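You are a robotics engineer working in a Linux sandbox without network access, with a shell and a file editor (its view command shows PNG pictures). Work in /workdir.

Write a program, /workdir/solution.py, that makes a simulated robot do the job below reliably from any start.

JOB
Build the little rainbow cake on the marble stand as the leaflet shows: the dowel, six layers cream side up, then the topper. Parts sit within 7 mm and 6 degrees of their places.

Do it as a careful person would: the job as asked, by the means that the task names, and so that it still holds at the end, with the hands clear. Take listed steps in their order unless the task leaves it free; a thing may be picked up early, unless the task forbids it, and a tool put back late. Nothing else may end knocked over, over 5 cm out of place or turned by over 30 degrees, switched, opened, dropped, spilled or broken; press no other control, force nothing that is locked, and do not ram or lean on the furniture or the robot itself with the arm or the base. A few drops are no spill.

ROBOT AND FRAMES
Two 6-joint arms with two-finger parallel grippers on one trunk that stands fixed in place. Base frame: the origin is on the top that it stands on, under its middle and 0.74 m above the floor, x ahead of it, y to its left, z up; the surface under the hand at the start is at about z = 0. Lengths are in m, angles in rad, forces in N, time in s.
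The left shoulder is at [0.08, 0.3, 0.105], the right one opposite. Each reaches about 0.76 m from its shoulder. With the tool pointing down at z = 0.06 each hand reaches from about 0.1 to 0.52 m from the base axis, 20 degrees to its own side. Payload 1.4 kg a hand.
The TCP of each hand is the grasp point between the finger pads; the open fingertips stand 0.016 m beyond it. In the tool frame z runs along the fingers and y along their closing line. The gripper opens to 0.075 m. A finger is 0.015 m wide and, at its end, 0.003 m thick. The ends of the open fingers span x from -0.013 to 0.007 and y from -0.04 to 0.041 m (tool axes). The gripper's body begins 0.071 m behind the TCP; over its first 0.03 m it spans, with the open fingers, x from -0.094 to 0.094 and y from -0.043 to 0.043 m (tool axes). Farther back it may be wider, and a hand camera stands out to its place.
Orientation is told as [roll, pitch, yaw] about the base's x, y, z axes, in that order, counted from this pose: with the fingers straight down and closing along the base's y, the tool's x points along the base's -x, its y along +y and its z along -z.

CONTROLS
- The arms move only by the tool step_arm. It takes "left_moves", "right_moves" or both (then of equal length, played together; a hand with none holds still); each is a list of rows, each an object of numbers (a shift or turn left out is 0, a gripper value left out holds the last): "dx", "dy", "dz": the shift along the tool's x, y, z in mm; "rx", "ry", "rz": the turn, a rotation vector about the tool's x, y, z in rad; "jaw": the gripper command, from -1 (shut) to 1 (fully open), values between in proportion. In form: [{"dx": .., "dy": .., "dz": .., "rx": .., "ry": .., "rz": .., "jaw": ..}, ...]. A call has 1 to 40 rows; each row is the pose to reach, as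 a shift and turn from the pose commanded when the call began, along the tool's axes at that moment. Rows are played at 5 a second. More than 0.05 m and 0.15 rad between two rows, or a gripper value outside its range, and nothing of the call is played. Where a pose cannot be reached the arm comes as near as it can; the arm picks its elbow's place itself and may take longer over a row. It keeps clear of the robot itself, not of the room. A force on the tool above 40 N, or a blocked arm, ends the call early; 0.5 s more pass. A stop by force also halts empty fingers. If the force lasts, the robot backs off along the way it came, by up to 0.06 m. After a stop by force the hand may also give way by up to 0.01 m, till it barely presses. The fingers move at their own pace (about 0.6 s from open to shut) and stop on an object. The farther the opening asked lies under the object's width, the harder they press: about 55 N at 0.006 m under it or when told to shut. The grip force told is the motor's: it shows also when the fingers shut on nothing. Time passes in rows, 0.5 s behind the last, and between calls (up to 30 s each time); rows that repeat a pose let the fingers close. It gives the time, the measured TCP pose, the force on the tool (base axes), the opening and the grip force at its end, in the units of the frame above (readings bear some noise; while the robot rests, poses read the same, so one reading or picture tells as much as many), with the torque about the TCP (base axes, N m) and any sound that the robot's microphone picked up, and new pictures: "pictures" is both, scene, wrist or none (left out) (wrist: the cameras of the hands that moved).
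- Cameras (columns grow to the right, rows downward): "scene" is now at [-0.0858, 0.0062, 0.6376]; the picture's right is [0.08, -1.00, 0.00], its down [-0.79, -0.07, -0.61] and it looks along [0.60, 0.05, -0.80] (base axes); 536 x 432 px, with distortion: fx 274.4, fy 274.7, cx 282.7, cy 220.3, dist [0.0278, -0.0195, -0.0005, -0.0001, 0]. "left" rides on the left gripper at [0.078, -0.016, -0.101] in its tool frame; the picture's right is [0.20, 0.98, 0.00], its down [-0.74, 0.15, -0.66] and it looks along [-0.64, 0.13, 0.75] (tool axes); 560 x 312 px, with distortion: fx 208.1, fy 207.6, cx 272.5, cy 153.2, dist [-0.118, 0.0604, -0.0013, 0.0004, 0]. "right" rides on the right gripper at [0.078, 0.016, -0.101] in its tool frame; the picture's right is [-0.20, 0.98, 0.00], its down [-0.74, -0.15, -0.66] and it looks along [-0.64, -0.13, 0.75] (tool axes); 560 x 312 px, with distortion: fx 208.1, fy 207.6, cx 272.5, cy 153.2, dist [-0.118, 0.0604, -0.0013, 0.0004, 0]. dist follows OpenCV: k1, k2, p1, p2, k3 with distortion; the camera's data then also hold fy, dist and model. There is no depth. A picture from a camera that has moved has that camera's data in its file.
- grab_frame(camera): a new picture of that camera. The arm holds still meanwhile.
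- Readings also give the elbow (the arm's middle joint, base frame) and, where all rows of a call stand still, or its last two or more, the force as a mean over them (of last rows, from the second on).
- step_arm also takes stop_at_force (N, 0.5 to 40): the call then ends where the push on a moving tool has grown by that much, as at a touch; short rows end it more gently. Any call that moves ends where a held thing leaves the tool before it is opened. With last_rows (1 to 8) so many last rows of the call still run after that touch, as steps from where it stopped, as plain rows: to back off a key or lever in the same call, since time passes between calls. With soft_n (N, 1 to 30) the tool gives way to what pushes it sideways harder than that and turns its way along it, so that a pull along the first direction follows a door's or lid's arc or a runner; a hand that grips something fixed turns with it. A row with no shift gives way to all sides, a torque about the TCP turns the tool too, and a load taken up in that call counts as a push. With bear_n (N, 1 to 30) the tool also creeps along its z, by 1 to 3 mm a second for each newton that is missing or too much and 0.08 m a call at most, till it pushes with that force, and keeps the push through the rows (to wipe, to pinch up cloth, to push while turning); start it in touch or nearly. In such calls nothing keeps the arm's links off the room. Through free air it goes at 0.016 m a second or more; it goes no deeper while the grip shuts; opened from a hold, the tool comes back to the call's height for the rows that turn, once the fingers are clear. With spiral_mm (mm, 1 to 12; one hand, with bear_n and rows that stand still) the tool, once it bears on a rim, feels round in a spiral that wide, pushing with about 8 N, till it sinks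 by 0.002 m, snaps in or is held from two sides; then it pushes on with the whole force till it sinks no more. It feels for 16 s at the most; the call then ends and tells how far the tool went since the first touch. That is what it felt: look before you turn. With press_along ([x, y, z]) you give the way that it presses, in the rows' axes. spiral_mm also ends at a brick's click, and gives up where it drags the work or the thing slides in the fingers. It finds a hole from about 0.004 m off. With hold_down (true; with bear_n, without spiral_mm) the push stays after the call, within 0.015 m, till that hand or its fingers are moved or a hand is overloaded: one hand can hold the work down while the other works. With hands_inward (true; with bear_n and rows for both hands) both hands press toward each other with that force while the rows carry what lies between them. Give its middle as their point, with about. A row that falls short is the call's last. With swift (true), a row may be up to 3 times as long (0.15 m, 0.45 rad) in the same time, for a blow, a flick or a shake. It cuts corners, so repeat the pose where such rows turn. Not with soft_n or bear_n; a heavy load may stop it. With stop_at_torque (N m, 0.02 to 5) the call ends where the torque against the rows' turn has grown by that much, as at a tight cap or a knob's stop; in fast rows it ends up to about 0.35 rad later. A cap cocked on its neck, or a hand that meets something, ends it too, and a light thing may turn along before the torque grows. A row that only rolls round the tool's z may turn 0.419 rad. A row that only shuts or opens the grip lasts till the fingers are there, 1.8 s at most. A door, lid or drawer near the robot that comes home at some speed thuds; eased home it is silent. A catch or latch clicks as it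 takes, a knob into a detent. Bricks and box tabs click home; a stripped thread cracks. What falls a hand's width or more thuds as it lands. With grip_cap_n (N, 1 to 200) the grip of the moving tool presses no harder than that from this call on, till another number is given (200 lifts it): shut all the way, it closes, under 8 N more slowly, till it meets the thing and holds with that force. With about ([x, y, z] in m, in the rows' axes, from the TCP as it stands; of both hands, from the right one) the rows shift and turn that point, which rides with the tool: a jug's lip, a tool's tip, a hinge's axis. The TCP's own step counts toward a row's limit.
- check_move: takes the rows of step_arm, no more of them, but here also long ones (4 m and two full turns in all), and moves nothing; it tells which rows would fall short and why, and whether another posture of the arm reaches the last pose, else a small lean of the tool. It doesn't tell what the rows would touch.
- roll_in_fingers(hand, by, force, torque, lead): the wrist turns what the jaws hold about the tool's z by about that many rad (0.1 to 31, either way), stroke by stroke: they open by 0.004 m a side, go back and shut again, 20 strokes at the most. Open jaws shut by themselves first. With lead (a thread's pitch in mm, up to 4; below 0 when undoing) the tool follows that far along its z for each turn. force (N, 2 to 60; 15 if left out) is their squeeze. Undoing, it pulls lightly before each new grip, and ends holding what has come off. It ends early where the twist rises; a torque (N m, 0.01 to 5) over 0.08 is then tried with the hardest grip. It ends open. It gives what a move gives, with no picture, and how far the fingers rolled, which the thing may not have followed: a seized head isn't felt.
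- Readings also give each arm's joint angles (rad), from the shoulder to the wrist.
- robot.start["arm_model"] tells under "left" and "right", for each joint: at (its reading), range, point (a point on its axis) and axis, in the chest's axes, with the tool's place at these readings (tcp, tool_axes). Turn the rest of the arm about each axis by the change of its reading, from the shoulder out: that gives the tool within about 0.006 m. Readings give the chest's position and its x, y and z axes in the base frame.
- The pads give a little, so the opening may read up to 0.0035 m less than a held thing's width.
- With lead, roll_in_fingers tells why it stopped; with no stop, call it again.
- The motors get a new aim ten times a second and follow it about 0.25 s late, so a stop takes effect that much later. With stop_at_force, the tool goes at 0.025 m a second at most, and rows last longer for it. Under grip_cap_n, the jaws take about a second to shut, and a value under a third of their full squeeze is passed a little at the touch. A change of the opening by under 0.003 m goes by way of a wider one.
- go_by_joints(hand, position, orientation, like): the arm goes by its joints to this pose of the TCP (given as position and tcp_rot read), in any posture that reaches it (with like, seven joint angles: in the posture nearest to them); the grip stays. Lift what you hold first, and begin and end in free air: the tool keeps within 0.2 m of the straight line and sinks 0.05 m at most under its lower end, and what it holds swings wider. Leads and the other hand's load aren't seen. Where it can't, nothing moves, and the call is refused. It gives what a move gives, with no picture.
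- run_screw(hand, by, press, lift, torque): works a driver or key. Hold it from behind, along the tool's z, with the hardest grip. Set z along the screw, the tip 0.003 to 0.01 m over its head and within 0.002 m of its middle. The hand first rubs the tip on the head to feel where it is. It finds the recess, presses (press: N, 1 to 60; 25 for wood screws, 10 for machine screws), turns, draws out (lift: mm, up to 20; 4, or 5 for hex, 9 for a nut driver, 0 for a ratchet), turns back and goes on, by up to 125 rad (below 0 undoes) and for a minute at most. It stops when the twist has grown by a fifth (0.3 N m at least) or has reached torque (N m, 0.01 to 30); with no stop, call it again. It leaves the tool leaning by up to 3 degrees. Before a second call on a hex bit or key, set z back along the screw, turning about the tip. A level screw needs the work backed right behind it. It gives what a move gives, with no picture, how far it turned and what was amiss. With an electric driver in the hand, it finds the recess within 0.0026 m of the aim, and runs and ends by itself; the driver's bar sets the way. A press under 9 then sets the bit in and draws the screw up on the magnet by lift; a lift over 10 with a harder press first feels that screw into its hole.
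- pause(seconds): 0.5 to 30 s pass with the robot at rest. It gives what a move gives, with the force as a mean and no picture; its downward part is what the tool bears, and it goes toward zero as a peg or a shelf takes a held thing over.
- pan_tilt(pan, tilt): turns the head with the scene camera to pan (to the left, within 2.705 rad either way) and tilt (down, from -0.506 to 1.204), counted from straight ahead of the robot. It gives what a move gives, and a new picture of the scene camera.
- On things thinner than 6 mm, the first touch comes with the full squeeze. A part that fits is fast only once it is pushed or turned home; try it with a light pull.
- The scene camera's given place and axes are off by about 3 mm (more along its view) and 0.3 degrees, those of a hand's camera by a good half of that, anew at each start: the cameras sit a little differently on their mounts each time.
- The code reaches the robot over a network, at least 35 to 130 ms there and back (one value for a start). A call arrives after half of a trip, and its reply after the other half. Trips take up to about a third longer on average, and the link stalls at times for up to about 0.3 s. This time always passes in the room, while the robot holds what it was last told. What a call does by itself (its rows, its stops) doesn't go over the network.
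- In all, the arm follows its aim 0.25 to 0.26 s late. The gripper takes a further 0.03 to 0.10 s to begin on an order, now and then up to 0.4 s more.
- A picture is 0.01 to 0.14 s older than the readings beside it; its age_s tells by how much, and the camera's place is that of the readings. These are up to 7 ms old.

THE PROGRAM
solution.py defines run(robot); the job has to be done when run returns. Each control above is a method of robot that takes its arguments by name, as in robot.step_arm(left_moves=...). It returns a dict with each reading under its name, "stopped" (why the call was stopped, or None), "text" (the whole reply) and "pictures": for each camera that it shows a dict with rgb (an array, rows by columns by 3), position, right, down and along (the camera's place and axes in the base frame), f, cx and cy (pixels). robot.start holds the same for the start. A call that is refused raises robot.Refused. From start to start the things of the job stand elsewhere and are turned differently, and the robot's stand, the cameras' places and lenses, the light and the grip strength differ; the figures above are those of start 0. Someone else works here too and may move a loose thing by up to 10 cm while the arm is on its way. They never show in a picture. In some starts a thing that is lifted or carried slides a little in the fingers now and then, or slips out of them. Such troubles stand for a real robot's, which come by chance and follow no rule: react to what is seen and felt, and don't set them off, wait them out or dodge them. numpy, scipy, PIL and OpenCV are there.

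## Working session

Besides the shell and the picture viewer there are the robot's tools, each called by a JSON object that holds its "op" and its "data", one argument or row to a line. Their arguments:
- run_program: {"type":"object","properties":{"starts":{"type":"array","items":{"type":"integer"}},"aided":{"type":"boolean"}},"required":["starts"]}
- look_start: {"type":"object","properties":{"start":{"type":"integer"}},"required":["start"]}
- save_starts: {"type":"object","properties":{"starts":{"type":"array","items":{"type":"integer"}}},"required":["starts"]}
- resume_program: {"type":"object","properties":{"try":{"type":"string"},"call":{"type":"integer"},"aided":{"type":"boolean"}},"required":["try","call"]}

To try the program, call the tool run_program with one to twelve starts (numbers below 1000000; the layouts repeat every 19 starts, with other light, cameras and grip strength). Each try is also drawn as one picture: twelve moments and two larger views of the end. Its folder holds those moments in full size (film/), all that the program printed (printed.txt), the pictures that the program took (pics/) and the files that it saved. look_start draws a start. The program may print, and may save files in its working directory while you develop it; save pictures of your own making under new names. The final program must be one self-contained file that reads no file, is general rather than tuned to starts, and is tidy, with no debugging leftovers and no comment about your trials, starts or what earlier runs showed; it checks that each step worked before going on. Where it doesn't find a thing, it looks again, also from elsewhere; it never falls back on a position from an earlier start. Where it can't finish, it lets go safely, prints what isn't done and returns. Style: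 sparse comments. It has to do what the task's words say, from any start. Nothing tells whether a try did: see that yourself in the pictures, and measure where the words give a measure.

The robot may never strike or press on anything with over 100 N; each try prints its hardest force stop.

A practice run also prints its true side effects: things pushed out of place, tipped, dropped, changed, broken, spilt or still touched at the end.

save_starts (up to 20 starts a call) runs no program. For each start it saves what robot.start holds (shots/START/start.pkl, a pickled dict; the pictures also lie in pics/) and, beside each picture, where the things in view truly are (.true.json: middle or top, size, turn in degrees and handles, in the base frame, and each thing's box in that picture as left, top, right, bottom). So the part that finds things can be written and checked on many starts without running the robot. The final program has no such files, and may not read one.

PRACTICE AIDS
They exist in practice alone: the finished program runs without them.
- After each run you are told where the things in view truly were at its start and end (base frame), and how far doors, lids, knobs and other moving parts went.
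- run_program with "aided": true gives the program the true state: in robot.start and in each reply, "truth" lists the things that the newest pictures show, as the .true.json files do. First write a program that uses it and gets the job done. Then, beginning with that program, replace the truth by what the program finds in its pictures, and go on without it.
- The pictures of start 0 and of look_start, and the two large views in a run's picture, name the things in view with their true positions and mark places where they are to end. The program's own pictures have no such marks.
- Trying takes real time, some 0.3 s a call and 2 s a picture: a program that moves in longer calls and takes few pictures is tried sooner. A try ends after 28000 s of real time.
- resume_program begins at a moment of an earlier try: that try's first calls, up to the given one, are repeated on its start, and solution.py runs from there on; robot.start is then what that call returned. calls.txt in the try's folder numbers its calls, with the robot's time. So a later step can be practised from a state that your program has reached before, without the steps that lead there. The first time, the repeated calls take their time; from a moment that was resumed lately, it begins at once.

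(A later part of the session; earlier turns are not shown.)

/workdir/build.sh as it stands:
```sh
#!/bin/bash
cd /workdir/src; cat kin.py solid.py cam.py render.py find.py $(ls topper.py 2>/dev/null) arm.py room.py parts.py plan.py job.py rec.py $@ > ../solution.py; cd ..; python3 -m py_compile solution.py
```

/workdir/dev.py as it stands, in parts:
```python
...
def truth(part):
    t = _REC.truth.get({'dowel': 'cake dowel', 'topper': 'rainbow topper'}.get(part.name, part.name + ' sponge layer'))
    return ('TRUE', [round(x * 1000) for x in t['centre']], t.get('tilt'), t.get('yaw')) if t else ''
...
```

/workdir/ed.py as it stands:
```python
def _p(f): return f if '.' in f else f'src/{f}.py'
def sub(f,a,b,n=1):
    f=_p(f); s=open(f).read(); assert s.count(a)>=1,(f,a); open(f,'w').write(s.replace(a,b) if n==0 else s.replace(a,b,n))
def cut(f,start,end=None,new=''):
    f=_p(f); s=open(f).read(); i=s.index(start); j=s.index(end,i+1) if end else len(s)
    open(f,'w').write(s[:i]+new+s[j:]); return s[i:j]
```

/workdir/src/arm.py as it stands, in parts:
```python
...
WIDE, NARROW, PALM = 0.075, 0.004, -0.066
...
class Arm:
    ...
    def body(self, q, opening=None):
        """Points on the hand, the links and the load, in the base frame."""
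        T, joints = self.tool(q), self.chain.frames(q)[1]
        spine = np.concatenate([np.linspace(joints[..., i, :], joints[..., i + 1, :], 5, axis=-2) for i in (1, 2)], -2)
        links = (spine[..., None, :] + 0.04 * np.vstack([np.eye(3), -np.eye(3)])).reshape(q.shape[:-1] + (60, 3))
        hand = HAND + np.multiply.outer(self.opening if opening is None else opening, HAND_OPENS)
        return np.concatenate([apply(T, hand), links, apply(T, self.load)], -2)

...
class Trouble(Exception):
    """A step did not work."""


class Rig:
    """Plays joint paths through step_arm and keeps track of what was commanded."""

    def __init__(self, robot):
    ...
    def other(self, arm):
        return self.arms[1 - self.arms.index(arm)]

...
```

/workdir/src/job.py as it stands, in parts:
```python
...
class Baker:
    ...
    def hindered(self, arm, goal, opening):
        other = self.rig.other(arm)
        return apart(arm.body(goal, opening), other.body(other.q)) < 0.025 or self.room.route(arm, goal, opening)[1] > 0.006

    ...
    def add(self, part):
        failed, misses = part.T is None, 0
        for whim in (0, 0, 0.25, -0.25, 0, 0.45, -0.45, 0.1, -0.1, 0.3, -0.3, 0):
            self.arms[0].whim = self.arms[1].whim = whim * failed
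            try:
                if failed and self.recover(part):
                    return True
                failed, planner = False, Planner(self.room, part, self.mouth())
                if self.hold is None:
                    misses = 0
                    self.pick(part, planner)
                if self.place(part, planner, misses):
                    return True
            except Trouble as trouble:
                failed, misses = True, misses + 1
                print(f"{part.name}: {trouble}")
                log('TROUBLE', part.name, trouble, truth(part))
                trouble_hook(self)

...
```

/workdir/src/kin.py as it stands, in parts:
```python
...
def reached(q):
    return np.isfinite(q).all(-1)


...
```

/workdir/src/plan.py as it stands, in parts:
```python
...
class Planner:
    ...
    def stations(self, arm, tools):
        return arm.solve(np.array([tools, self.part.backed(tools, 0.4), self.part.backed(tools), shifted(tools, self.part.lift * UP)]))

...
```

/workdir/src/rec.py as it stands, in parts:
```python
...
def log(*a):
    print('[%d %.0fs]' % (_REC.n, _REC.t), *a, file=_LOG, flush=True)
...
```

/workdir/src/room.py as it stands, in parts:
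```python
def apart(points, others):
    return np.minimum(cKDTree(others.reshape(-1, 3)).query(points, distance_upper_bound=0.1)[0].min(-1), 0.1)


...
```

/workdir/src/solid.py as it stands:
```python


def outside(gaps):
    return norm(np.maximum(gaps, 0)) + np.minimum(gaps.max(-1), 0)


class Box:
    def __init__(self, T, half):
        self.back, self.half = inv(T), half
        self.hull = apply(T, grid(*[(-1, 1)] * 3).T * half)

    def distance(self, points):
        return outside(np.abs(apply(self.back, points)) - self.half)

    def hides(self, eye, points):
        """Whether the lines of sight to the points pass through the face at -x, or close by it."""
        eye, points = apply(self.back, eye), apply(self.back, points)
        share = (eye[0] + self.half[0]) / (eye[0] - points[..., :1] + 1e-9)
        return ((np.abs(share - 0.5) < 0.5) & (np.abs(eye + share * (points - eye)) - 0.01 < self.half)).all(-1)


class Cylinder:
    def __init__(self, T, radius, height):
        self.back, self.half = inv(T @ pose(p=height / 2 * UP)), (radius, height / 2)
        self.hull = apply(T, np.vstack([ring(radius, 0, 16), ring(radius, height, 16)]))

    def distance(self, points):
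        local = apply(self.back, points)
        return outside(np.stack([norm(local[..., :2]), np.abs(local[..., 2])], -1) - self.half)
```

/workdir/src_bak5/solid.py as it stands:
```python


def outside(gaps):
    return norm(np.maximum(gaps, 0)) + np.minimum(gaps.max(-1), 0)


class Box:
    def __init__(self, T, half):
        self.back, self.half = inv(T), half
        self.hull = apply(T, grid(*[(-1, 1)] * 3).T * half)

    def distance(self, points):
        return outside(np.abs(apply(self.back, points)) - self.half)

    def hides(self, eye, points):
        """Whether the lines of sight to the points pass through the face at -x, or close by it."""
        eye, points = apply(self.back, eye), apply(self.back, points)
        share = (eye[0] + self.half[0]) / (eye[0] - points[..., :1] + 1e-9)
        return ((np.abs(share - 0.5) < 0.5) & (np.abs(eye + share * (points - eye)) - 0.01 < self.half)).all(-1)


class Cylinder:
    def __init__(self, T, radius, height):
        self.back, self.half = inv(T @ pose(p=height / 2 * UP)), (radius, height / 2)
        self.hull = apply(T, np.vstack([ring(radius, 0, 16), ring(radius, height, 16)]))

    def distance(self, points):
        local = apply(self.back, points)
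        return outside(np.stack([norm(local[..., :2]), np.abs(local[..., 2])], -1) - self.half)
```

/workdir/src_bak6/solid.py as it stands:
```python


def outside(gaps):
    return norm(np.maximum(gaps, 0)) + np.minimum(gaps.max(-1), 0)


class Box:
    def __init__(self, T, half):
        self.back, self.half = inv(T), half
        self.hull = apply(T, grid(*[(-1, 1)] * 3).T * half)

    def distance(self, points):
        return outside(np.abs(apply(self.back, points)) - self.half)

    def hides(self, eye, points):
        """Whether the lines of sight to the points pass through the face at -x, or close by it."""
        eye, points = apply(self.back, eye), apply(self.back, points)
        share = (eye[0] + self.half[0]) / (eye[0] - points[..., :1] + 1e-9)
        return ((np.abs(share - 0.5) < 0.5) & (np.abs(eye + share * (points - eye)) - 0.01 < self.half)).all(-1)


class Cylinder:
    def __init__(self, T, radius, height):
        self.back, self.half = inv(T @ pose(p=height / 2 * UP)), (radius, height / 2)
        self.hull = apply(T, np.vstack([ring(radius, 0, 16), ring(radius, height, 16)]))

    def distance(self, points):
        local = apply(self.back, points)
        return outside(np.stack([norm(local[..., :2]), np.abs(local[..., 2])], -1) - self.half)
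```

{"op": "run_program", "data": {
  "starts": [100,101,102,103,104,105,106,107,108,109]
}}

```text
start 100: the program ran to its end; ended at 399 s after 203 calls; force stops 0; side effects: none; picture: runs/032_start100/film.png
truly, at the start (base frame, m): marble cake stand middle [0.325, -0.034, 0.025], turned -91.0 degrees; cake dowel middle [0.432, -0.206, 0.074], turned -91.0 degrees; purple sponge layer middle [0.246, 0.241, 0.017], turned 17.0 degrees; blue sponge layer middle [0.196, 0.047, 0.016], turned -120.0 degrees; green sponge layer middle [0.403, 0.212, 0.017], turned 90.0 degrees; yellow sponge layer middle [0.143, -0.087, 0.013], turned 159.0 degrees; orange sponge layer middle [0.475, -0.129, 0.016], turned -14.0 degrees; red sponge layer middle [0.337, 0.109, 0.017], turned 108.0 degrees; rainbow topper middle [0.44, -0.326, 0.039], turned -81.0 degrees; dowel rest middle [0.431, -0.236, 0.023], turned -91.0 degrees; pink sponge layer middle [0.33, -0.304, 0.016], turned -91.0 degrees; brown sponge layer middle [0.235, -0.302, 0.016], turned -91.0 degrees; tea towel middle [0.285, 0.447, 0.021], its own corners [[0.403, 0.466, 0.001], [0.276, 0.52, 0.001], [0.218, 0.379, 0.001], [0.245, 0.336, 0.0]], 22% lying open; rainbow cake leaflet middle [0.608, 0.162, 0.133], turned -91.0 degrees; grey backdrop board middle [0.325, -0.034, 0.004], turned -91.0 degrees
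truly, at the end (base frame, m): marble cake stand middle [0.325, -0.034, 0.025], turned -91.0 degrees; purple sponge layer middle [0.325, -0.034, 0.05], turned -87.0 degrees; blue sponge layer middle [0.324, -0.034, 0.066], turned -111.0 degrees; green sponge layer middle [0.324, -0.034, 0.082], turned 53.0 degrees; yellow sponge layer middle [0.324, -0.034, 0.098], turned -138.0 degrees; orange sponge layer middle [0.323, -0.034, 0.114], turned -4.0 degrees; red sponge layer middle [0.324, -0.034, 0.13], turned 85.0 degrees; rainbow topper middle [0.323, -0.034, 0.148], turned 55.0 degrees; tea towel middle [0.284, 0.447, 0.021], its own corners [[0.403, 0.466, 0.001], [0.276, 0.521, 0.001], [0.217, 0.379, 0.001], [0.245, 0.336, 0.0]], 22% lying open; pink sponge layer middle [0.33, -0.304, 0.016], turned -91.0 degrees; brown sponge layer middle [0.235, -0.302, 0.016], turned -91.0 degrees; dowel rest middle [0.431, -0.236, 0.023], turned -91.0 degrees; grey backdrop board middle [0.325, -0.034, 0.004], turned -91.0 degrees; rainbow cake leaflet middle [0.608, 0.162, 0.133], turned -91.0 degrees
The cake is built.

start 101: the program ran to its end; ended at 618 s after 308 calls; force stops 0; side effects: none; picture: runs/032_start101/film.png
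truly, at the start (base frame, m): marble cake stand middle [0.263, 0.092, 0.025], turned -32.0 degrees; cake dowel middle [0.451, -0.1, 0.074], turned -90.0 degrees; purple sponge layer middle [0.463, 0.303, 0.017], turned -75.0 degrees; blue sponge layer middle [0.378, -0.115, 0.016], turned -16.0 degrees; green sponge layer middle [0.342, 0.246, 0.017], turned 106.0 degrees; yellow sponge layer middle [0.195, -0.084, 0.016], turned -122.0 degrees; orange sponge layer middle [0.51, 0.026, 0.014], turned 170.0 degrees; red sponge layer middle [0.246, 0.341, 0.017], turned 106.0 degrees; rainbow topper middle [0.523, -0.092, 0.023], turned -91.0 degrees; pink sponge layer middle [0.351, -0.2, 0.016], turned -90.0 degrees; dowel rest middle [0.451, -0.13, 0.023], turned -90.0 degrees; brown sponge layer middle [0.256, -0.2, 0.016], turned -90.0 degrees; rainbow cake leaflet middle [0.616, 0.31, 0.133], turned -90.0 degrees; grey backdrop board middle [0.341, 0.07, 0.004], turned -90.0 degrees; tea towel middle [0.285, 0.547, 0.021], its own corners [[0.403, 0.566, 0.001], [0.276, 0.62, 0.001], [0.217, 0.479, 0.001], [0.245, 0.436, 0.0]], 22% lying open
truly, at the end (base frame, m): marble cake stand middle [0.263, 0.092, 0.026], turned -32.0 degrees; purple sponge layer middle [0.263, 0.092, 0.05], turned -116.0 degrees; blue sponge layer middle [0.262, 0.091, 0.066], turned 21.0 degrees; green sponge layer middle [0.262, 0.09, 0.082], turned 76.0 degrees; yellow sponge layer middle [0.262, 0.09, 0.098], turned -132.0 degrees; orange sponge layer middle [0.262, 0.089, 0.114], turned 151.0 degrees; red sponge layer middle [0.262, 0.089, 0.13], turned 7.0 degrees; rainbow topper middle [0.263, 0.089, 0.148], turned -68.0 degrees; tea towel middle [0.283, 0.546, 0.02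], its own corners [[0.403, 0.566, 0.001], [0.276, 0.62, 0.001], [0.216, 0.479, 0.001], [0.245, 0.436, 0.0]], 22% lying open; brown sponge layer middle [0.256, -0.2, 0.016], turned -90.0 degrees; pink sponge layer middle [0.351, -0.2, 0.016], turned -90.0 degrees; rainbow cake leaflet middle [0.616, 0.31, 0.133], turned -90.0 degrees; dowel rest middle [0.452, -0.132, 0.023], turned -91.0 degrees; grey backdrop board middle [0.341, 0.07, 0.005], turned -90.0 degrees
topper: it will not go in
The cake is built.

start 102: the program ran to its end; ended at 444 s after 224 calls; force stops 0; side effects: none; picture: runs/032_start102/film.png
truly, at the start (base frame, m): marble cake stand middle [0.336, 0.055, 0.025], turned -89.0 degrees; cake dowel middle [0.448, -0.114, 0.074], turned -89.0 degrees; purple sponge layer middle [0.232, 0.302, 0.016], turned -38.0 degrees; blue sponge layer middle [0.37, 0.203, 0.016], turned 86.0 degrees; green sponge layer middle [0.458, 0.381, 0.016], turned -64.0 degrees; yellow sponge layer middle [0.208, -0.097, 0.016], turned 104.0 degrees; orange sponge layer middle [0.202, 0.13, 0.016], turned 102.0 degrees; red sponge layer middle [0.504, 0.027, 0.014], turned -103.0 degrees; rainbow topper middle [0.39, -0.093, 0.039], turned 131.0 degrees; pink sponge layer middle [0.349, -0.215, 0.016], turned -89.0 degrees; dowel rest middle [0.448, -0.144, 0.023], turned -89.0 degrees; brown sponge layer middle [0.254, -0.216, 0.016], turned -89.0 degrees; rainbow cake leaflet middle [0.615, 0.345, 0.133], turned -90.0 degrees; grey backdrop board middle [0.336, 0.055, 0.004], turned -89.0 degrees; tea towel middle [0.285, 0.547, 0.022], its own corners [[0.403, 0.566, 0.001], [0.276, 0.62, 0.001], [0.218, 0.479, 0.001], [0.244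, 0.437, 0.001]], 22% lying open
truly, at the end (base frame, m): marble cake stand middle [0.336, 0.055, 0.025], turned -89.0 degrees; cake dowel middle [0.335, 0.055, 0.078], turned -57.0 degrees; purple sponge layer middle [0.335, 0.055, 0.05], turned -133.0 degrees; blue sponge layer middle [0.335, 0.055, 0.066], turned 63.0 degrees; green sponge layer middle [0.335, 0.055, 0.082], turned -115.0 degrees; yellow sponge layer middle [0.334, 0.055, 0.098], turned 89.0 degrees; orange sponge layer middle [0.334, 0.056, 0.114], turned 89.0 degrees; red sponge layer middle [0.333, 0.056, 0.13], turned -106.0 degrees; rainbow topper middle [0.334, 0.055, 0.147], turned 109.0 degrees; tea towel middle [0.285, 0.547, 0.022], its own corners [[0.403, 0.566, 0.001], [0.276, 0.62, 0.001], [0.218, 0.479, 0.001], [0.244, 0.437, 0.001]], 22% lying open; brown sponge layer middle [0.254, -0.216, 0.016], turned -89.0 degrees; pink sponge layer middle [0.349, -0.215, 0.016], turned -89.0 degrees; rainbow cake leaflet middle [0.615, 0.345, 0.133], turned -90.0 degrees; dowel rest middle [0.449, -0.144, 0.023], turned -90.0 degrees; grey backdrop board middle [0.336, 0.055, 0.004], turned -89.0 degrees
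The cake is built.

start 103: the program ran to its end; ended at 428 s after 218 calls; force stops 0; side effects: none; picture: runs/032_start103/film.png
truly, at the start (base frame, m): marble cake stand middle [0.395, -0.053, 0.025], turned 173.0 degrees; cake dowel middle [0.451, -0.205, 0.074], turned -89.0 degrees; purple sponge layer middle [0.364, 0.126, 0.017], turned 31.0 degrees; blue sponge layer middle [0.613, -0.24, 0.008], turned -142.0 degrees; green sponge layer middle [0.418, 0.262, 0.017], turned -83.0 degrees; yellow sponge layer middle [0.443, -0.354, 0.016], turned 54.0 degrees; orange sponge layer middle [0.212, 0.173, 0.017], turned 153.0 degrees; red sponge layer middle [0.182, -0.033, 0.016], turned 171.0 degrees; rainbow topper middle [0.313, -0.211, 0.039], turned -53.0 degrees; pink sponge layer middle [0.352, -0.306, 0.016], turned -89.0 degrees; dowel rest middle [0.451, -0.235, 0.023], turned -89.0 degrees; brown sponge layer middle [0.257, -0.308, 0.016], turned -89.0 degrees; tea towel middle [0.285, 0.447, 0.021], its own corners [[0.403, 0.466, 0.001], [0.276, 0.52, 0.001], [0.217, 0.379, 0.001], [0.244, 0.337, 0.0]], 22% lying open; rainbow cake leaflet middle [0.624, 0.236, 0.133], turned -90.0 degrees; grey backdrop board middle [0.338, -0.036, 0.004], turned -89.0 degrees
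truly, at the end (base frame, m): marble cake stand middle [0.395, -0.053, 0.025], turned 173.0 degrees; cake dowel middle [0.395, -0.053, 0.078], turned -64.0 degrees; purple sponge layer middle [0.395, -0.053, 0.05], turned 9.0 degrees; blue sponge layer middle [0.394, -0.053, 0.066], turned -146.0 degrees; green sponge layer middle [0.395, -0.052, 0.082], turned -140.0 degrees; yellow sponge layer middle [0.395, -0.052, 0.098], turned 84.0 degrees; orange sponge layer middle [0.396, -0.053, 0.114], turned 117.0 degrees; red sponge layer middle [0.396, -0.054, 0.13], turned -164.0 degrees; rainbow topper middle [0.396, -0.054, 0.148], turned -58.0 degrees; tea towel middle [0.284, 0.446, 0.021], its own corners [[0.403, 0.466, 0.001], [0.276, 0.52, 0.001], [0.216, 0.379, 0.001], [0.244, 0.337, 0.0]], 22% lying open; brown sponge layer middle [0.257, -0.308, 0.016], turned -89.0 degrees; pink sponge layer middle [0.352, -0.306, 0.016], turned -89.0 degrees; dowel rest middle [0.451, -0.234, 0.023], turned -89.0 degrees; rainbow cake leaflet middle [0.624, 0.236, 0.133], turned -90.0 degrees; grey backdrop board middle [0.338, -0.036, 0.004], turned -89.0 degrees
The cake is built.

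start 104: the program ran to its end; ended at 488 s after 234 calls; force stops 0; side effects: none; picture: runs/032_start104/film.png
truly, at the start (base frame, m): marble cake stand middle [0.284, -0.048, 0.025], turned 15.0 degrees; cake dowel middle [0.442, -0.243, 0.074], turned -90.0 degrees; purple sponge layer middle [0.24, 0.23, 0.016], turned -178.0 degrees; blue sponge layer middle [0.156, -0.229, 0.013], turned -161.0 degrees; green sponge layer middle [0.354, 0.23, 0.016], turned 51.0 degrees; yellow sponge layer middle [0.328, -0.242, 0.016], turned 116.0 degrees; orange sponge layer middle [0.222, 0.128, 0.016], turned 158.0 degrees; red sponge layer middle [0.462, -0.031, 0.016], turned -97.0 degrees; rainbow topper middle [0.54, -0.098, 0.023], turned -58.0 degrees; dowel rest middle [0.442, -0.272, 0.023], turned -91.0 degrees; pink sponge layer middle [0.341, -0.341, 0.016], turned -91.0 degrees; brown sponge layer middle [0.246, -0.341, 0.016], turned -91.0 degrees; tea towel middle [0.286, 0.447, 0.022], its own corners [[0.403, 0.466, 0.001], [0.276, 0.52, 0.001], [0.218, 0.379, 0.001], [0.245, 0.336, 0.001]], 22% lying open; rainbow cake leaflet middle [0.634, 0.254, 0.133], turned -90.0 degrees; grey backdrop board middle [0.333, -0.071, 0.004], turned -91.0 degrees
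truly, at the end (base frame, m): marble cake stand middle [0.284, -0.048, 0.025], turned 15.0 degrees; purple sponge layer middle [0.284, -0.048, 0.05], turned 84.0 degrees; blue sponge layer middle [0.283, -0.047, 0.066], turned 129.0 degrees; green sponge layer middle [0.284, -0.046, 0.082], turned -5.0 degrees; yellow sponge layer middle [0.284, -0.046, 0.098], turned 159.0 degrees; orange sponge layer middle [0.285, -0.046, 0.114], turned 171.0 degrees; red sponge layer middle [0.285, -0.045, 0.13], turned -107.0 degrees; rainbow topper middle [0.285, -0.045, 0.147], turned -62.0 degrees; tea towel middle [0.286, 0.447, 0.022], its own corners [[0.403, 0.466, 0.001], [0.276, 0.52, 0.001], [0.218, 0.379, 0.001], [0.245, 0.336, 0.001]], 22% lying open; brown sponge layer middle [0.246, -0.341, 0.016], turned -91.0 degrees; pink sponge layer middle [0.341, -0.341, 0.016], turned -91.0 degrees; dowel rest middle [0.442, -0.272, 0.023], turned -91.0 degrees; grey backdrop board middle [0.333, -0.071, 0.004], turned -91.0 degrees; rainbow cake leaflet middle [0.634, 0.254, 0.133], turned -90.0 degrees
The cake is built.

start 105: the program ran to its end; ended at 429 s after 205 calls; force stops 0; side effects: none; picture: runs/032_start105/film.png
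truly, at the start (base frame, m): marble cake stand middle [0.187, -0.119, 0.025], turned -1.0 degrees; cake dowel middle [0.451, -0.15, 0.074], turned -90.0 degrees; purple sponge layer middle [0.225, 0.287, 0.017], turned -164.0 degrees; blue sponge layer middle [0.323, -0.126, 0.016], turned 89.0 degrees; green sponge layer middle [0.444, 0.172, 0.017], turned -32.0 degrees; yellow sponge layer middle [0.466, 0.004, 0.016], turned 91.0 degrees; orange sponge layer middle [0.206, 0.071, 0.016], turned -71.0 degrees; red sponge layer middle [0.351, 0.034, 0.016], turned 103.0 degrees; rainbow topper middle [0.516, -0.129, 0.023], turned -151.0 degrees; pink sponge layer middle [0.351, -0.25, 0.016], turned -90.0 degrees; dowel rest middle [0.451, -0.18, 0.023], turned -90.0 degrees; brown sponge layer middle [0.256, -0.25, 0.016], turned -90.0 degrees; rainbow cake leaflet middle [0.628, 0.247, 0.133], turned -89.0 degrees; tea towel middle [0.285, 0.497, 0.021], its own corners [[0.403, 0.516, 0.001], [0.276, 0.57, 0.001], [0.217, 0.429, 0.001], [0.245, 0.386, 0.0]], 22% lying open; grey backdrop board middle [0.341, 0.02, 0.004], turned -90.0 degrees
truly, at the end (base frame, m): marble cake stand middle [0.187, -0.119, 0.025], turned -1.0 degrees; purple sponge layer middle [0.187, -0.119, 0.05], turned 63.0 degrees; blue sponge layer middle [0.187, -0.12, 0.066], turned 105.0 degrees; green sponge layer middle [0.187, -0.121, 0.082], turned -80.0 degrees; yellow sponge layer middle [0.187, -0.122, 0.098], turned 56.0 degrees; orange sponge layer middle [0.187, -0.122, 0.114], turned -68.0 degrees; red sponge layer middle [0.187, -0.123, 0.13], turned 71.0 degrees; rainbow topper middle [0.186, -0.123, 0.147], turned -124.0 degrees; tea towel middle [0.285, 0.497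, 0.021], its own corners [[0.403, 0.516, 0.001], [0.276, 0.57, 0.001], [0.217, 0.429, 0.001], [0.245, 0.386, 0.0]], 22% lying open; brown sponge layer middle [0.256, -0.25, 0.016], turned -90.0 degrees; pink sponge layer middle [0.351, -0.25, 0.016], turned -90.0 degrees; dowel rest middle [0.451, -0.182, 0.023], turned -90.0 degrees; rainbow cake leaflet middle [0.628, 0.247, 0.133], turned -89.0 degrees; grey backdrop board middle [0.341, 0.02, 0.004], turned -90.0 degrees
The cake is built.

start 106: the program ran to its end; ended at 879 s after 393 calls; force stops 0; side effects: none; picture: runs/032_start106/film.png
truly, at the start (base frame, m): marble cake stand middle [0.237, -0.067, 0.025], turned 117.0 degrees; cake dowel middle [0.4, -0.215, 0.074], turned -90.0 degrees; purple sponge layer middle [0.218, 0.237, 0.016], turned 23.0 degrees; blue sponge layer middle [0.501, -0.09, 0.008], turned -104.0 degrees; green sponge layer middle [0.351, 0.211, 0.016], turned -48.0 degrees; yellow sponge layer middle [0.409, 0.025, 0.016], turned -121.0 degrees; orange sponge layer middle [0.354, 0.117, 0.016], turned -159.0 degrees; red sponge layer middle [0.188, 0.107, 0.016], turned 131.0 degrees; rainbow topper middle [0.495, -0.288, 0.02], turned -39.0 degrees; dowel rest middle [0.4, -0.245, 0.023], turned -90.0 degrees; pink sponge layer middle [0.3, -0.315, 0.016], turned -90.0 degrees; rainbow cake leaflet middle [0.575, 0.217, 0.133], turned -92.0 degrees; brown sponge layer middle [0.205, -0.315, 0.016], turned -90.0 degrees; tea towel middle [0.236, 0.447, 0.022], its own corners [[0.353, 0.466, 0.001], [0.226, 0.52, 0.001], [0.168, 0.379, 0.001], [0.195, 0.337, 0.001]], 22% lying open; grey backdrop board middle [0.289, -0.045, 0.004], turned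 -90.0 degrees
truly, at the end (base frame, m): marble cake stand middle [0.237, -0.067, 0.025], turned 117.0 degrees; cake dowel middle [0.236, -0.067, 0.078], turned -69.0 degrees; purple sponge layer middle [0.237, -0.067, 0.05], turned -84.0 degrees; blue sponge layer middle [0.237, -0.067, 0.066], turned -67.0 degrees; green sponge layer middle [0.236, -0.067, 0.082], turned -70.0 degrees; yellow sponge layer middle [0.235, -0.067, 0.098], turned -146.0 degrees; orange sponge layer middle [0.234, -0.067, 0.114], turned 170.0 degrees; red sponge layer middle [0.234, -0.067, 0.13], turned 154.0 degrees; rainbow topper middle [0.235, -0.067, 0.147], turned 173.0 degrees; tea towel middle [0.236, 0.447, 0.022], its own corners [[0.353, 0.466, 0.001], [0.226, 0.52, 0.001], [0.168, 0.379, 0.001], [0.195, 0.337, 0.001]], 22% lying open; pink sponge layer middle [0.3, -0.315, 0.016], turned -90.0 degrees; brown sponge layer middle [0.205, -0.315, 0.016], turned -90.0 degrees; dowel rest middle [0.4, -0.245, 0.023], turned -90.0 degrees; rainbow cake leaflet middle [0.575, 0.217, 0.133], turned -92.0 degrees; grey backdrop board middle [0.289, -0.045, 0.004], turned -90.0 degrees
green: it will not go in
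green: it will not go in
red: it will not go in
The cake is built.

start 107: the program crashed; ended at 359 s after 171 calls; force stops 0; side effects: none; picture: runs/032_start107/film.png
truly, at the start (base frame, m): marble cake stand middle [0.369, -0.033, 0.025], turned 170.0 degrees; cake dowel middle [0.401, -0.2, 0.074], turned -90.0 degrees; purple sponge layer middle [0.169, 0.108, 0.017], turned 4.0 degrees; blue sponge layer middle [0.278, -0.172, 0.016], turned 37.0 degrees; green sponge layer middle [0.415, 0.125, 0.017], turned 67.0 degrees; yellow sponge layer middle [0.144, -0.061, 0.016], turned 173.0 degrees; orange sponge layer middle [0.311, 0.233, 0.017], turned 67.0 degrees; red sponge layer middle [0.189, 0.202, 0.017], turned 84.0 degrees; rainbow topper middle [0.486, -0.2, 0.023], turned 34.0 degrees; dowel rest middle [0.401, -0.23, 0.023], turned -90.0 degrees; pink sponge layer middle [0.301, -0.3, 0.016], turned -90.0 degrees; rainbow cake leaflet middle [0.577, 0.233, 0.133], turned -92.0 degrees; brown sponge layer middle [0.206, -0.3, 0.016], turned -90.0 degrees; tea towel middle [0.235, 0.447, 0.021], its own corners [[0.353, 0.466, 0.001], [0.226, 0.52, 0.001], [0.168, 0.379, 0.001], [0.195, 0.336, 0.0]], 22% lying open; grey backdrop board middle [0.291, -0.03, 0.004], turned -90.0 degrees
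truly, at the end (base frame, m): marble cake stand middle [0.369, -0.033, 0.025], turned 170.0 degrees; cake dowel middle [0.368, -0.032, 0.078], turned -70.0 degrees; purple sponge layer middle [0.368, -0.033, 0.05], turned -25.0 degrees; blue sponge layer middle [0.368, -0.033, 0.066], turned 50.0 degrees; green sponge layer middle [0.368, -0.032, 0.082], turned 42.0 degrees; yellow sponge layer middle [0.368, -0.032, 0.098], turned -134.0 degrees; orange sponge layer middle [0.367, -0.031, 0.114], turned 25.0 degrees; red sponge layer middle [0.367, -0.03, 0.13], turned 31.0 degrees; rainbow topper middle [0.486, -0.2, 0.023], turned 34.0 degrees; grey backdrop board middle [0.291, -0.03, 0.004], turned -90.0 degrees; dowel rest middle [0.401, -0.23, 0.023], turned -90.0 degrees; rainbow cake leaflet middle [0.577, 0.233, 0.133], turned -92.0 degrees; pink sponge layer middle [0.301, -0.3, 0.016], turned -90.0 degrees; brown sponge layer middle [0.206, -0.3, 0.016], turned -90.0 degrees; tea towel middle [0.233, 0.446, 0.02], its own corners [[0.353, 0.466, 0.001], [0.226, 0.52, 0.001], [0.166, 0.379, 0.001], [0.195, 0.336, 0.0]], 22% lying open
Traceback (most recent call last):
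  File "solution.py", line 2088, in run
    Baker(robot).build()
    ~~~~~~~~~~~~~~~~~~^^
  File "solution.py", line 2066, in build
    while ready and self.placed < len(self.parts) and self.add(self.parts[self.placed]):
                                                      ~~~~~~~~^^^^^^^^^^^^^^^^^^^^^^^^^
  File "solution.py", line 2044, in add
    self.pick(part, planner)
    ~~~~~~~~~^^^^^^^^^^^^^^^
  File "solution.py", line 1825, in pick
    index = self.approach(part, planner)
  File "solution.py", line 1818, in approach
    if apart(other.body(other.q), arm.body(planner.stations(arm, tool), WIDE)) < 0.05:
       ~~~~~^^^^^^^^^^^^^^^^^^^^^^^^^^^^^^^^^^^^^^^^^^^^^^^^^^^^^^^^^^^^^^^^^^
  File "solution.py", line 1240, in apart
    return np.minimum(cKDTree(others.reshape(-1, 3)).query(points, distance_upper_bound=0.1)[0].min(-1), 0.1)
                      ~~~~~~~^^^^^^^^^^^^^^^^^^^^^^^
  File "scipy/spatial/_ckdtree.pyx", line 560, in scipy.spatial._ckdtree.cKDTree.__init__
ValueError: data must be finite, check for nan or inf values

start 108: the program ran to its end; ended at 401 s after 205 calls; force stops 0; side effects: none; picture: runs/032_start108/film.png
truly, at the start (base frame, m): marble cake stand middle [0.351, -0.038, 0.025], turned -84.0 degrees; cake dowel middle [0.401, -0.2, 0.074], turned -90.0 degrees; purple sponge layer middle [0.192, 0.226, 0.017], turned 136.0 degrees; blue sponge layer middle [0.517, -0.209, 0.008], turned -87.0 degrees; green sponge layer middle [0.387, 0.142, 0.017], turned -2.0 degrees; yellow sponge layer middle [0.159, -0.202, 0.016], turned -132.0 degrees; orange sponge layer middle [0.183, -0.072, 0.016], turned 79.0 degrees; red sponge layer middle [0.228, 0.107, 0.017], turned 179.0 degrees; rainbow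 topper middle [0.313, -0.171, 0.039], turned 30.0 degrees; dowel rest middle [0.401, -0.23, 0.023], turned -90.0 degrees; pink sponge layer middle [0.301, -0.3, 0.016], turned -90.0 degrees; rainbow cake leaflet middle [0.573, 0.216, 0.133], turned -87.0 degrees; brown sponge layer middle [0.206, -0.3, 0.016], turned -90.0 degrees; tea towel middle [0.235, 0.447, 0.021], its own corners [[0.353, 0.466, 0.001], [0.226, 0.52, 0.001], [0.167, 0.379, 0.001], [0.195, 0.336, 0.0]], 22% lying open; grey backdrop board middle [0.291, -0.03, 0.004], turned -90.0 degrees
truly, at the end (base frame, m): marble cake stand middle [0.351, -0.038, 0.025], turned -84.0 degrees; purple sponge layer middle [0.35, -0.038, 0.05], turned 83.0 degrees; blue sponge layer middle [0.35, -0.039, 0.066], turned -52.0 degrees; green sponge layer middle [0.349, -0.038, 0.082], turned -32.0 degrees; yellow sponge layer middle [0.349, -0.038, 0.098], turned -49.0 degrees; orange sponge layer middle [0.349, -0.038, 0.114], turned 99.0 degrees; red sponge layer middle [0.348, -0.038, 0.13], turned -155.0 degrees; rainbow topper middle [0.349, -0.037, 0.148], turned 52.0 degrees; tea towel middle [0.233, 0.446, 0.02], its own corners [[0.353, 0.466, 0.001], [0.226, 0.52, 0.001], [0.166, 0.379, 0.001], [0.195, 0.336, 0.0]], 22% lying open; pink sponge layer middle [0.301, -0.3, 0.016], turned -90.0 degrees; brown sponge layer middle [0.206, -0.3, 0.016], turned -90.0 degrees; dowel rest middle [0.401, -0.23, 0.023], turned -90.0 degrees; rainbow cake leaflet middle [0.573, 0.216, 0.133], turned -87.0 degrees; grey backdrop board middle [0.291, -0.03, 0.004], turned -90.0 degrees
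The cake is built.

start 109: the program ran to its end; ended at 559 s after 236 calls; force stops 0; side effects: none; picture: runs/032_start109/film.png
truly, at the start (base frame, m): marble cake stand middle [0.246, -0.05, 0.025], turned -27.0 degrees; cake dowel middle [0.441, -0.201, 0.074], turned -89.0 degrees; purple sponge layer middle [0.4, 0.24, 0.017], turned 124.0 degrees; blue sponge layer middle [0.455, -0.357, 0.016], turned -79.0 degrees; green sponge layer middle [0.436, 0.039, 0.016], turned 124.0 degrees; yellow sponge layer middle [0.149, -0.231, 0.013], turned 10.0 degrees; orange sponge layer middle [0.555, -0.04, 0.008], turned 21.0 degrees; red sponge layer middle [0.217, 0.157, 0.017], turned -107.0 degrees; rainbow topper middle [0.549, -0.213, 0.02], turned -76.0 degrees; pink sponge layer middle [0.342, -0.302, 0.016], turned -89.0 degrees; dowel rest middle [0.441, -0.231, 0.023], turned -89.0 degrees; brown sponge layer middle [0.247, -0.303, 0.016], turned -89.0 degrees; tea towel middle [0.285, 0.447, 0.021], its own corners [[0.403, 0.466, 0.001], [0.276, 0.52, 0.001], [0.218, 0.379, 0.001], [0.245, 0.336, 0.0]], 22% lying open; rainbow cake leaflet middle [0.618, 0.231, 0.133], turned -91.0 degrees; grey backdrop board middle [0.329, -0.032, 0.004], turned -89.0 degrees
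truly, at the end (base frame, m): marble cake stand middle [0.246, -0.05, 0.025], turned -27.0 degrees; cake dowel middle [0.247, -0.05, 0.078], turned -55.0 degrees; purple sponge layer middle [0.246, -0.05, 0.05], turned 49.0 degrees; blue sponge layer middle [0.246, -0.05, 0.066], turned -33.0 degrees; green sponge layer middle [0.247, -0.05, 0.082], turned 102.0 degrees; yellow sponge layer middle [0.248, -0.05, 0.098], turned 53.0 degrees; orange sponge layer middle [0.249, -0.051, 0.114], turned 33.0 degrees; red sponge layer middle [0.248, -0.05, 0.13], turned -78.0 degrees; rainbow topper middle [0.248, -0.05, 0.148], turned -113.0 degrees; tea towel middle [0.284, 0.447, 0.02], its own corners [[0.403, 0.466, 0.001], [0.276, 0.521, 0.001], [0.217, 0.379, 0.001], [0.245, 0.336, 0.0]], 22% lying open; brown sponge layer middle [0.247, -0.303, 0.016], turned -89.0 degrees; pink sponge layer middle [0.342, -0.302, 0.016], turned -89.0 degrees; dowel rest middle [0.441, -0.231, 0.023], turned -89.0 degrees; rainbow cake leaflet middle [0.618, 0.231, 0.133], turned -91.0 degrees; grey backdrop board middle [0.329, -0.032, 0.004], turned -89.0 degrees
The cake is built.
```

```bash
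cd /workdir && cat > e2.py <<'E'
from ed import *
sub('job','''            other = self.rig.other(arm)
            if apart(other.body(other.q), arm.body(planner.stations(arm, tool), WIDE)) < 0.05:''',
'''            other, stations = self.rig.other(arm), planner.stations(arm, tool)
            if not reached(stations).all() or apart(other.body(other.q), arm.body(stations, WIDE)) < 0.05:''')
sub('arm','''    """A step did not work."""
''','''    """A step did not work."""


# A picture or a pose that the numerics cannot handle counts as a failed step too.
FAULTS = (Trouble, ValueError, IndexError, cv2.error)
''')
sub('job','''            except Trouble as trouble:
                failed''','''            except FAULTS as trouble:
                failed''')
sub('job','''        except Trouble as trouble:
            print(trouble)''','''        except FAULTS as trouble:
            print(trouble)''')
sub('job',"log('TROUBLE', part.name, trouble, truth(part))","log('TROUBLE', part.name, trouble, truth(part), '' if isinstance(trouble, Trouble) else traceback.format_exc())")
E
python3 e2.py && ./build.sh
```

```text
(no output)
```

{"op": "run_program", "data": {
  "starts": [106,101,107,110],
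  "aided": true
}}

```text
start 106: the program ran to its end; ended at 469 s after 209 calls; force stops 0; side effects: none; picture: runs/033_start106/film.png
truly, at the start (base frame, m): marble cake stand middle [0.237, -0.067, 0.025], turned 117.0 degrees; cake dowel middle [0.4, -0.215, 0.074], turned -90.0 degrees; purple sponge layer middle [0.218, 0.237, 0.016], turned 23.0 degrees; blue sponge layer middle [0.501, -0.09, 0.008], turned -104.0 degrees; green sponge layer middle [0.351, 0.211, 0.016], turned -48.0 degrees; yellow sponge layer middle [0.409, 0.025, 0.016], turned -121.0 degrees; orange sponge layer middle [0.354, 0.117, 0.016], turned -159.0 degrees; red sponge layer middle [0.188, 0.107, 0.016], turned 131.0 degrees; rainbow topper middle [0.495, -0.288, 0.02], turned -39.0 degrees; dowel rest middle [0.4, -0.245, 0.023], turned -90.0 degrees; pink sponge layer middle [0.3, -0.315, 0.016], turned -90.0 degrees; rainbow cake leaflet middle [0.575, 0.217, 0.133], turned -92.0 degrees; brown sponge layer middle [0.205, -0.315, 0.016], turned -90.0 degrees; tea towel middle [0.236, 0.447, 0.022], its own corners [[0.353, 0.466, 0.001], [0.226, 0.52, 0.001], [0.168, 0.379, 0.001], [0.195, 0.337, 0.001]], 22% lying open; grey backdrop board middle [0.289, -0.045, 0.004], turned -90.0 degrees
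truly, at the end (base frame, m): marble cake stand middle [0.232, -0.126, 0.025], turned 115.0 degrees; purple sponge layer middle [0.232, -0.126, 0.05], turned -88.0 degrees; blue sponge layer middle [0.232, -0.126, 0.066], turned -85.0 degrees; green sponge layer middle [0.233, -0.126, 0.082], turned -105.0 degrees; yellow sponge layer middle [0.234, -0.125, 0.098], turned -148.0 degrees; orange sponge layer middle [0.235, -0.125, 0.114], turned 168.0 degrees; red sponge layer middle [0.235, -0.125, 0.13], turned 104.0 degrees; rainbow topper middle [0.234, -0.124, 0.147], turned -157.0 degrees; tea towel middle [0.235, 0.447, 0.022], its own corners [[0.353, 0.466, 0.001], [0.226, 0.52, 0.001], [0.168, 0.379, 0.001], [0.194, 0.338, 0.001]], 22% lying open; pink sponge layer middle [0.3, -0.315, 0.016], turned -90.0 degrees; brown sponge layer middle [0.205, -0.316, 0.016], turned -90.0 degrees; dowel rest middle [0.4, -0.245, 0.023], turned -90.0 degrees; rainbow cake leaflet middle [0.575, 0.217, 0.133], turned -92.0 degrees; grey backdrop board middle [0.289, -0.046, 0.004], turned -90.0 degrees
dowel: the right hand does not see its place
The cake is built.

start 101: the program ran to its end; ended at 608 s after 312 calls; force stops 0; side effects: none; picture: runs/033_start101/film.png
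truly, at the start (base frame, m): marble cake stand middle [0.263, 0.092, 0.025], turned -32.0 degrees; cake dowel middle [0.451, -0.1, 0.074], turned -90.0 degrees; purple sponge layer middle [0.463, 0.303, 0.017], turned -75.0 degrees; blue sponge layer middle [0.378, -0.115, 0.016], turned -16.0 degrees; green sponge layer middle [0.342, 0.246, 0.017], turned 106.0 degrees; yellow sponge layer middle [0.195, -0.084, 0.016], turned -122.0 degrees; orange sponge layer middle [0.51, 0.026, 0.014], turned 170.0 degrees; red sponge layer middle [0.246, 0.341, 0.017], turned 106.0 degrees; rainbow topper middle [0.523, -0.092, 0.023], turned -91.0 degrees; pink sponge layer middle [0.351, -0.2, 0.016], turned -90.0 degrees; dowel rest middle [0.451, -0.13, 0.023], turned -90.0 degrees; brown sponge layer middle [0.256, -0.2, 0.016], turned -90.0 degrees; rainbow cake leaflet middle [0.616, 0.31, 0.133], turned -90.0 degrees; grey backdrop board middle [0.341, 0.07, 0.004], turned -90.0 degrees; tea towel middle [0.285, 0.547, 0.021], its own corners [[0.403, 0.566, 0.001], [0.276, 0.62, 0.001], [0.217, 0.479, 0.001], [0.245, 0.436, 0.0]], 22% lying open
truly, at the end (base frame, m): marble cake stand middle [0.263, 0.092, 0.025], turned -32.0 degrees; purple sponge layer middle [0.263, 0.092, 0.05], turned -111.0 degrees; blue sponge layer middle [0.263, 0.093, 0.066], turned 21.0 degrees; green sponge layer middle [0.263, 0.092, 0.082], turned 76.0 degrees; yellow sponge layer middle [0.262, 0.092, 0.098], turned -104.0 degrees; orange sponge layer middle [0.263, 0.091, 0.114], turned 128.0 degrees; red sponge layer middle [0.263, 0.091, 0.13], turned 3.0 degrees; rainbow topper middle [0.263, 0.091, 0.148], turned -107.0 degrees; tea towel middle [0.283, 0.546, 0.021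], its own corners [[0.403, 0.566, 0.001], [0.276, 0.62, 0.001], [0.216, 0.479, 0.001], [0.245, 0.436, 0.0]], 22% lying open; brown sponge layer middle [0.256, -0.2, 0.016], turned -90.0 degrees; pink sponge layer middle [0.351, -0.2, 0.016], turned -90.0 degrees; rainbow cake leaflet middle [0.616, 0.31, 0.133], turned -90.0 degrees; dowel rest middle [0.452, -0.13, 0.023], turned -91.0 degrees; grey backdrop board middle [0.341, 0.07, 0.004], turned -90.0 degrees
topper: it will not go in
topper: it will not go in
The cake is built.

start 107: the program ran to its end; ended at 434 s after 214 calls; force stops 0; side effects: none; picture: runs/033_start107/film.png
truly, at the start (base frame, m): marble cake stand middle [0.369, -0.033, 0.025], turned 170.0 degrees; cake dowel middle [0.401, -0.2, 0.074], turned -90.0 degrees; purple sponge layer middle [0.169, 0.108, 0.017], turned 4.0 degrees; blue sponge layer middle [0.278, -0.172, 0.016], turned 37.0 degrees; green sponge layer middle [0.415, 0.125, 0.017], turned 67.0 degrees; yellow sponge layer middle [0.144, -0.061, 0.016], turned 173.0 degrees; orange sponge layer middle [0.311, 0.233, 0.017], turned 67.0 degrees; red sponge layer middle [0.189, 0.202, 0.017], turned 84.0 degrees; rainbow topper middle [0.486, -0.2, 0.023], turned 34.0 degrees; dowel rest middle [0.401, -0.23, 0.023], turned -90.0 degrees; pink sponge layer middle [0.301, -0.3, 0.016], turned -90.0 degrees; rainbow cake leaflet middle [0.577, 0.233, 0.133], turned -92.0 degrees; brown sponge layer middle [0.206, -0.3, 0.016], turned -90.0 degrees; tea towel middle [0.235, 0.447, 0.021], its own corners [[0.353, 0.466, 0.001], [0.226, 0.52, 0.001], [0.168, 0.379, 0.001], [0.195, 0.336, 0.0]], 22% lying open; grey backdrop board middle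 [0.291, -0.03, 0.004], turned -90.0 degrees
truly, at the end (base frame, m): marble cake stand middle [0.369, -0.033, 0.025], turned 170.0 degrees; purple sponge layer middle [0.369, -0.033, 0.05], turned -33.0 degrees; blue sponge layer middle [0.37, -0.035, 0.066], turned 50.0 degrees; green sponge layer middle [0.37, -0.035, 0.082], turned 41.0 degrees; yellow sponge layer middle [0.37, -0.035, 0.098], turned -133.0 degrees; orange sponge layer middle [0.371, -0.036, 0.114], turned 26.0 degrees; red sponge layer middle [0.371, -0.037, 0.13], turned 32.0 degrees; rainbow topper middle [0.371, -0.036, 0.148], turned -60.0 degrees; tea towel middle [0.233, 0.446, 0.021], its own corners [[0.353, 0.466, 0.001], [0.226, 0.52, 0.001], [0.167, 0.379, 0.001], [0.195, 0.336, 0.0]], 22% lying open; pink sponge layer middle [0.301, -0.3, 0.016], turned -90.0 degrees; brown sponge layer middle [0.206, -0.3, 0.016], turned -90.0 degrees; dowel rest middle [0.401, -0.23, 0.023], turned -90.0 degrees; rainbow cake leaflet middle [0.577, 0.233, 0.133], turned -92.0 degrees; grey backdrop board middle [0.291, -0.03, 0.004], turned -90.0 degrees
The cake is built.

start 110: the program ran to its end; ended at 308 s after 143 calls; force stops 0; side effects: none; picture: runs/033_start110/film.png
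truly, at the start (base frame, m): marble cake stand middle [0.406, -0.059, 0.025], turned 102.0 degrees; cake dowel middle [0.451, -0.2, 0.074], turned -90.0 degrees; purple sponge layer middle [0.281, 0.23, 0.017], turned -40.0 degrees; blue sponge layer middle [0.176, -0.116, 0.015], turned -160.0 degrees; green sponge layer middle [0.416, 0.24, 0.017], turned -90.0 degrees; yellow sponge layer middle [0.195, 0.008, 0.016], turned 166.0 degrees; orange sponge layer middle [0.25, 0.09, 0.017], turned -176.0 degrees; red sponge layer middle [0.353, 0.136, 0.017], turned -78.0 degrees; rainbow topper middle [0.452, -0.313, 0.031], turned 68.0 degrees; pink sponge layer middle [0.351, -0.3, 0.016], turned -90.0 degrees; dowel rest middle [0.451, -0.23, 0.023], turned -90.0 degrees; brown sponge layer middle [0.256, -0.3, 0.016], turned -90.0 degrees; tea towel middle [0.285, 0.447, 0.021], its own corners [[0.403, 0.466, 0.001], [0.276, 0.52, 0.001], [0.218, 0.379, 0.001], [0.245, 0.336, 0.0]], 22% lying open; rainbow cake leaflet middle [0.627, 0.21, 0.133], turned -91.0 degrees; grey backdrop board middle [0.341, -0.03, 0.004], turned -90.0 degrees
truly, at the end (base frame, m): marble cake stand middle [0.396, -0.063, 0.025], turned 93.0 degrees; cake dowel middle [0.258, -0.163, 0.013], turned 41.0 degrees; purple sponge layer middle [0.281, 0.23, 0.017], turned -40.0 degrees; blue sponge layer middle [0.176, -0.116, 0.015], turned -160.0 degrees; green sponge layer middle [0.416, 0.24, 0.017], turned -90.0 degrees; orange sponge layer middle [0.25, 0.09, 0.017], turned -176.0 degrees; red sponge layer middle [0.353, 0.136, 0.017], turned -78.0 degrees; rainbow topper middle [0.452, -0.313, 0.031], turned 68.0 degrees; tea towel middle [0.283, 0.446, 0.02], its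 own corners [[0.403, 0.466, 0.001], [0.276, 0.52, 0.001], [0.216, 0.379, 0.001], [0.245, 0.336, 0.0]], 22% lying open; brown sponge layer middle [0.256, -0.3, 0.016], turned -90.0 degrees; grey backdrop board middle [0.341, -0.03, 0.004], turned -90.0 degrees; pink sponge layer middle [0.351, -0.3, 0.016], turned -90.0 degrees; dowel rest middle [0.452, -0.23, 0.023], turned -90.0 degrees; rainbow cake leaflet middle [0.627, 0.21, 0.133], turned -91.0 degrees
dowel: it will not go in
dowel: it does not slide home
dowel: it will not go in
dowel: the hands' cameras disagree on where it is
dowel: it cannot be put in place with this grasp
.py", line 2118, in run
    Baker(robot).build()
    ~~~~~~~~~~~~~~~~~~^^
  File "solution.py", line 2095, in build
    while ready and self.placed < len(self.parts) and self.add(self.parts[self.placed]):
                                                      ~~~~~~~~^^^^^^^^^^^^^^^^^^^^^^^^^
  File "solution.py", line 2078, in add
    trouble_hook(self)
    ~~~~~~~~~~~~^^^^^^
  File "solution.py", line 2180, in trouble_hook
    if _TROUBLES[0] >= _MAXT: raise RuntimeError('too many troubles')
                              ^^^^^^^^^^^^^^^^^^^^^^^^^^^^^^^^^^^^^^^
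RuntimeError: too many troubles
```

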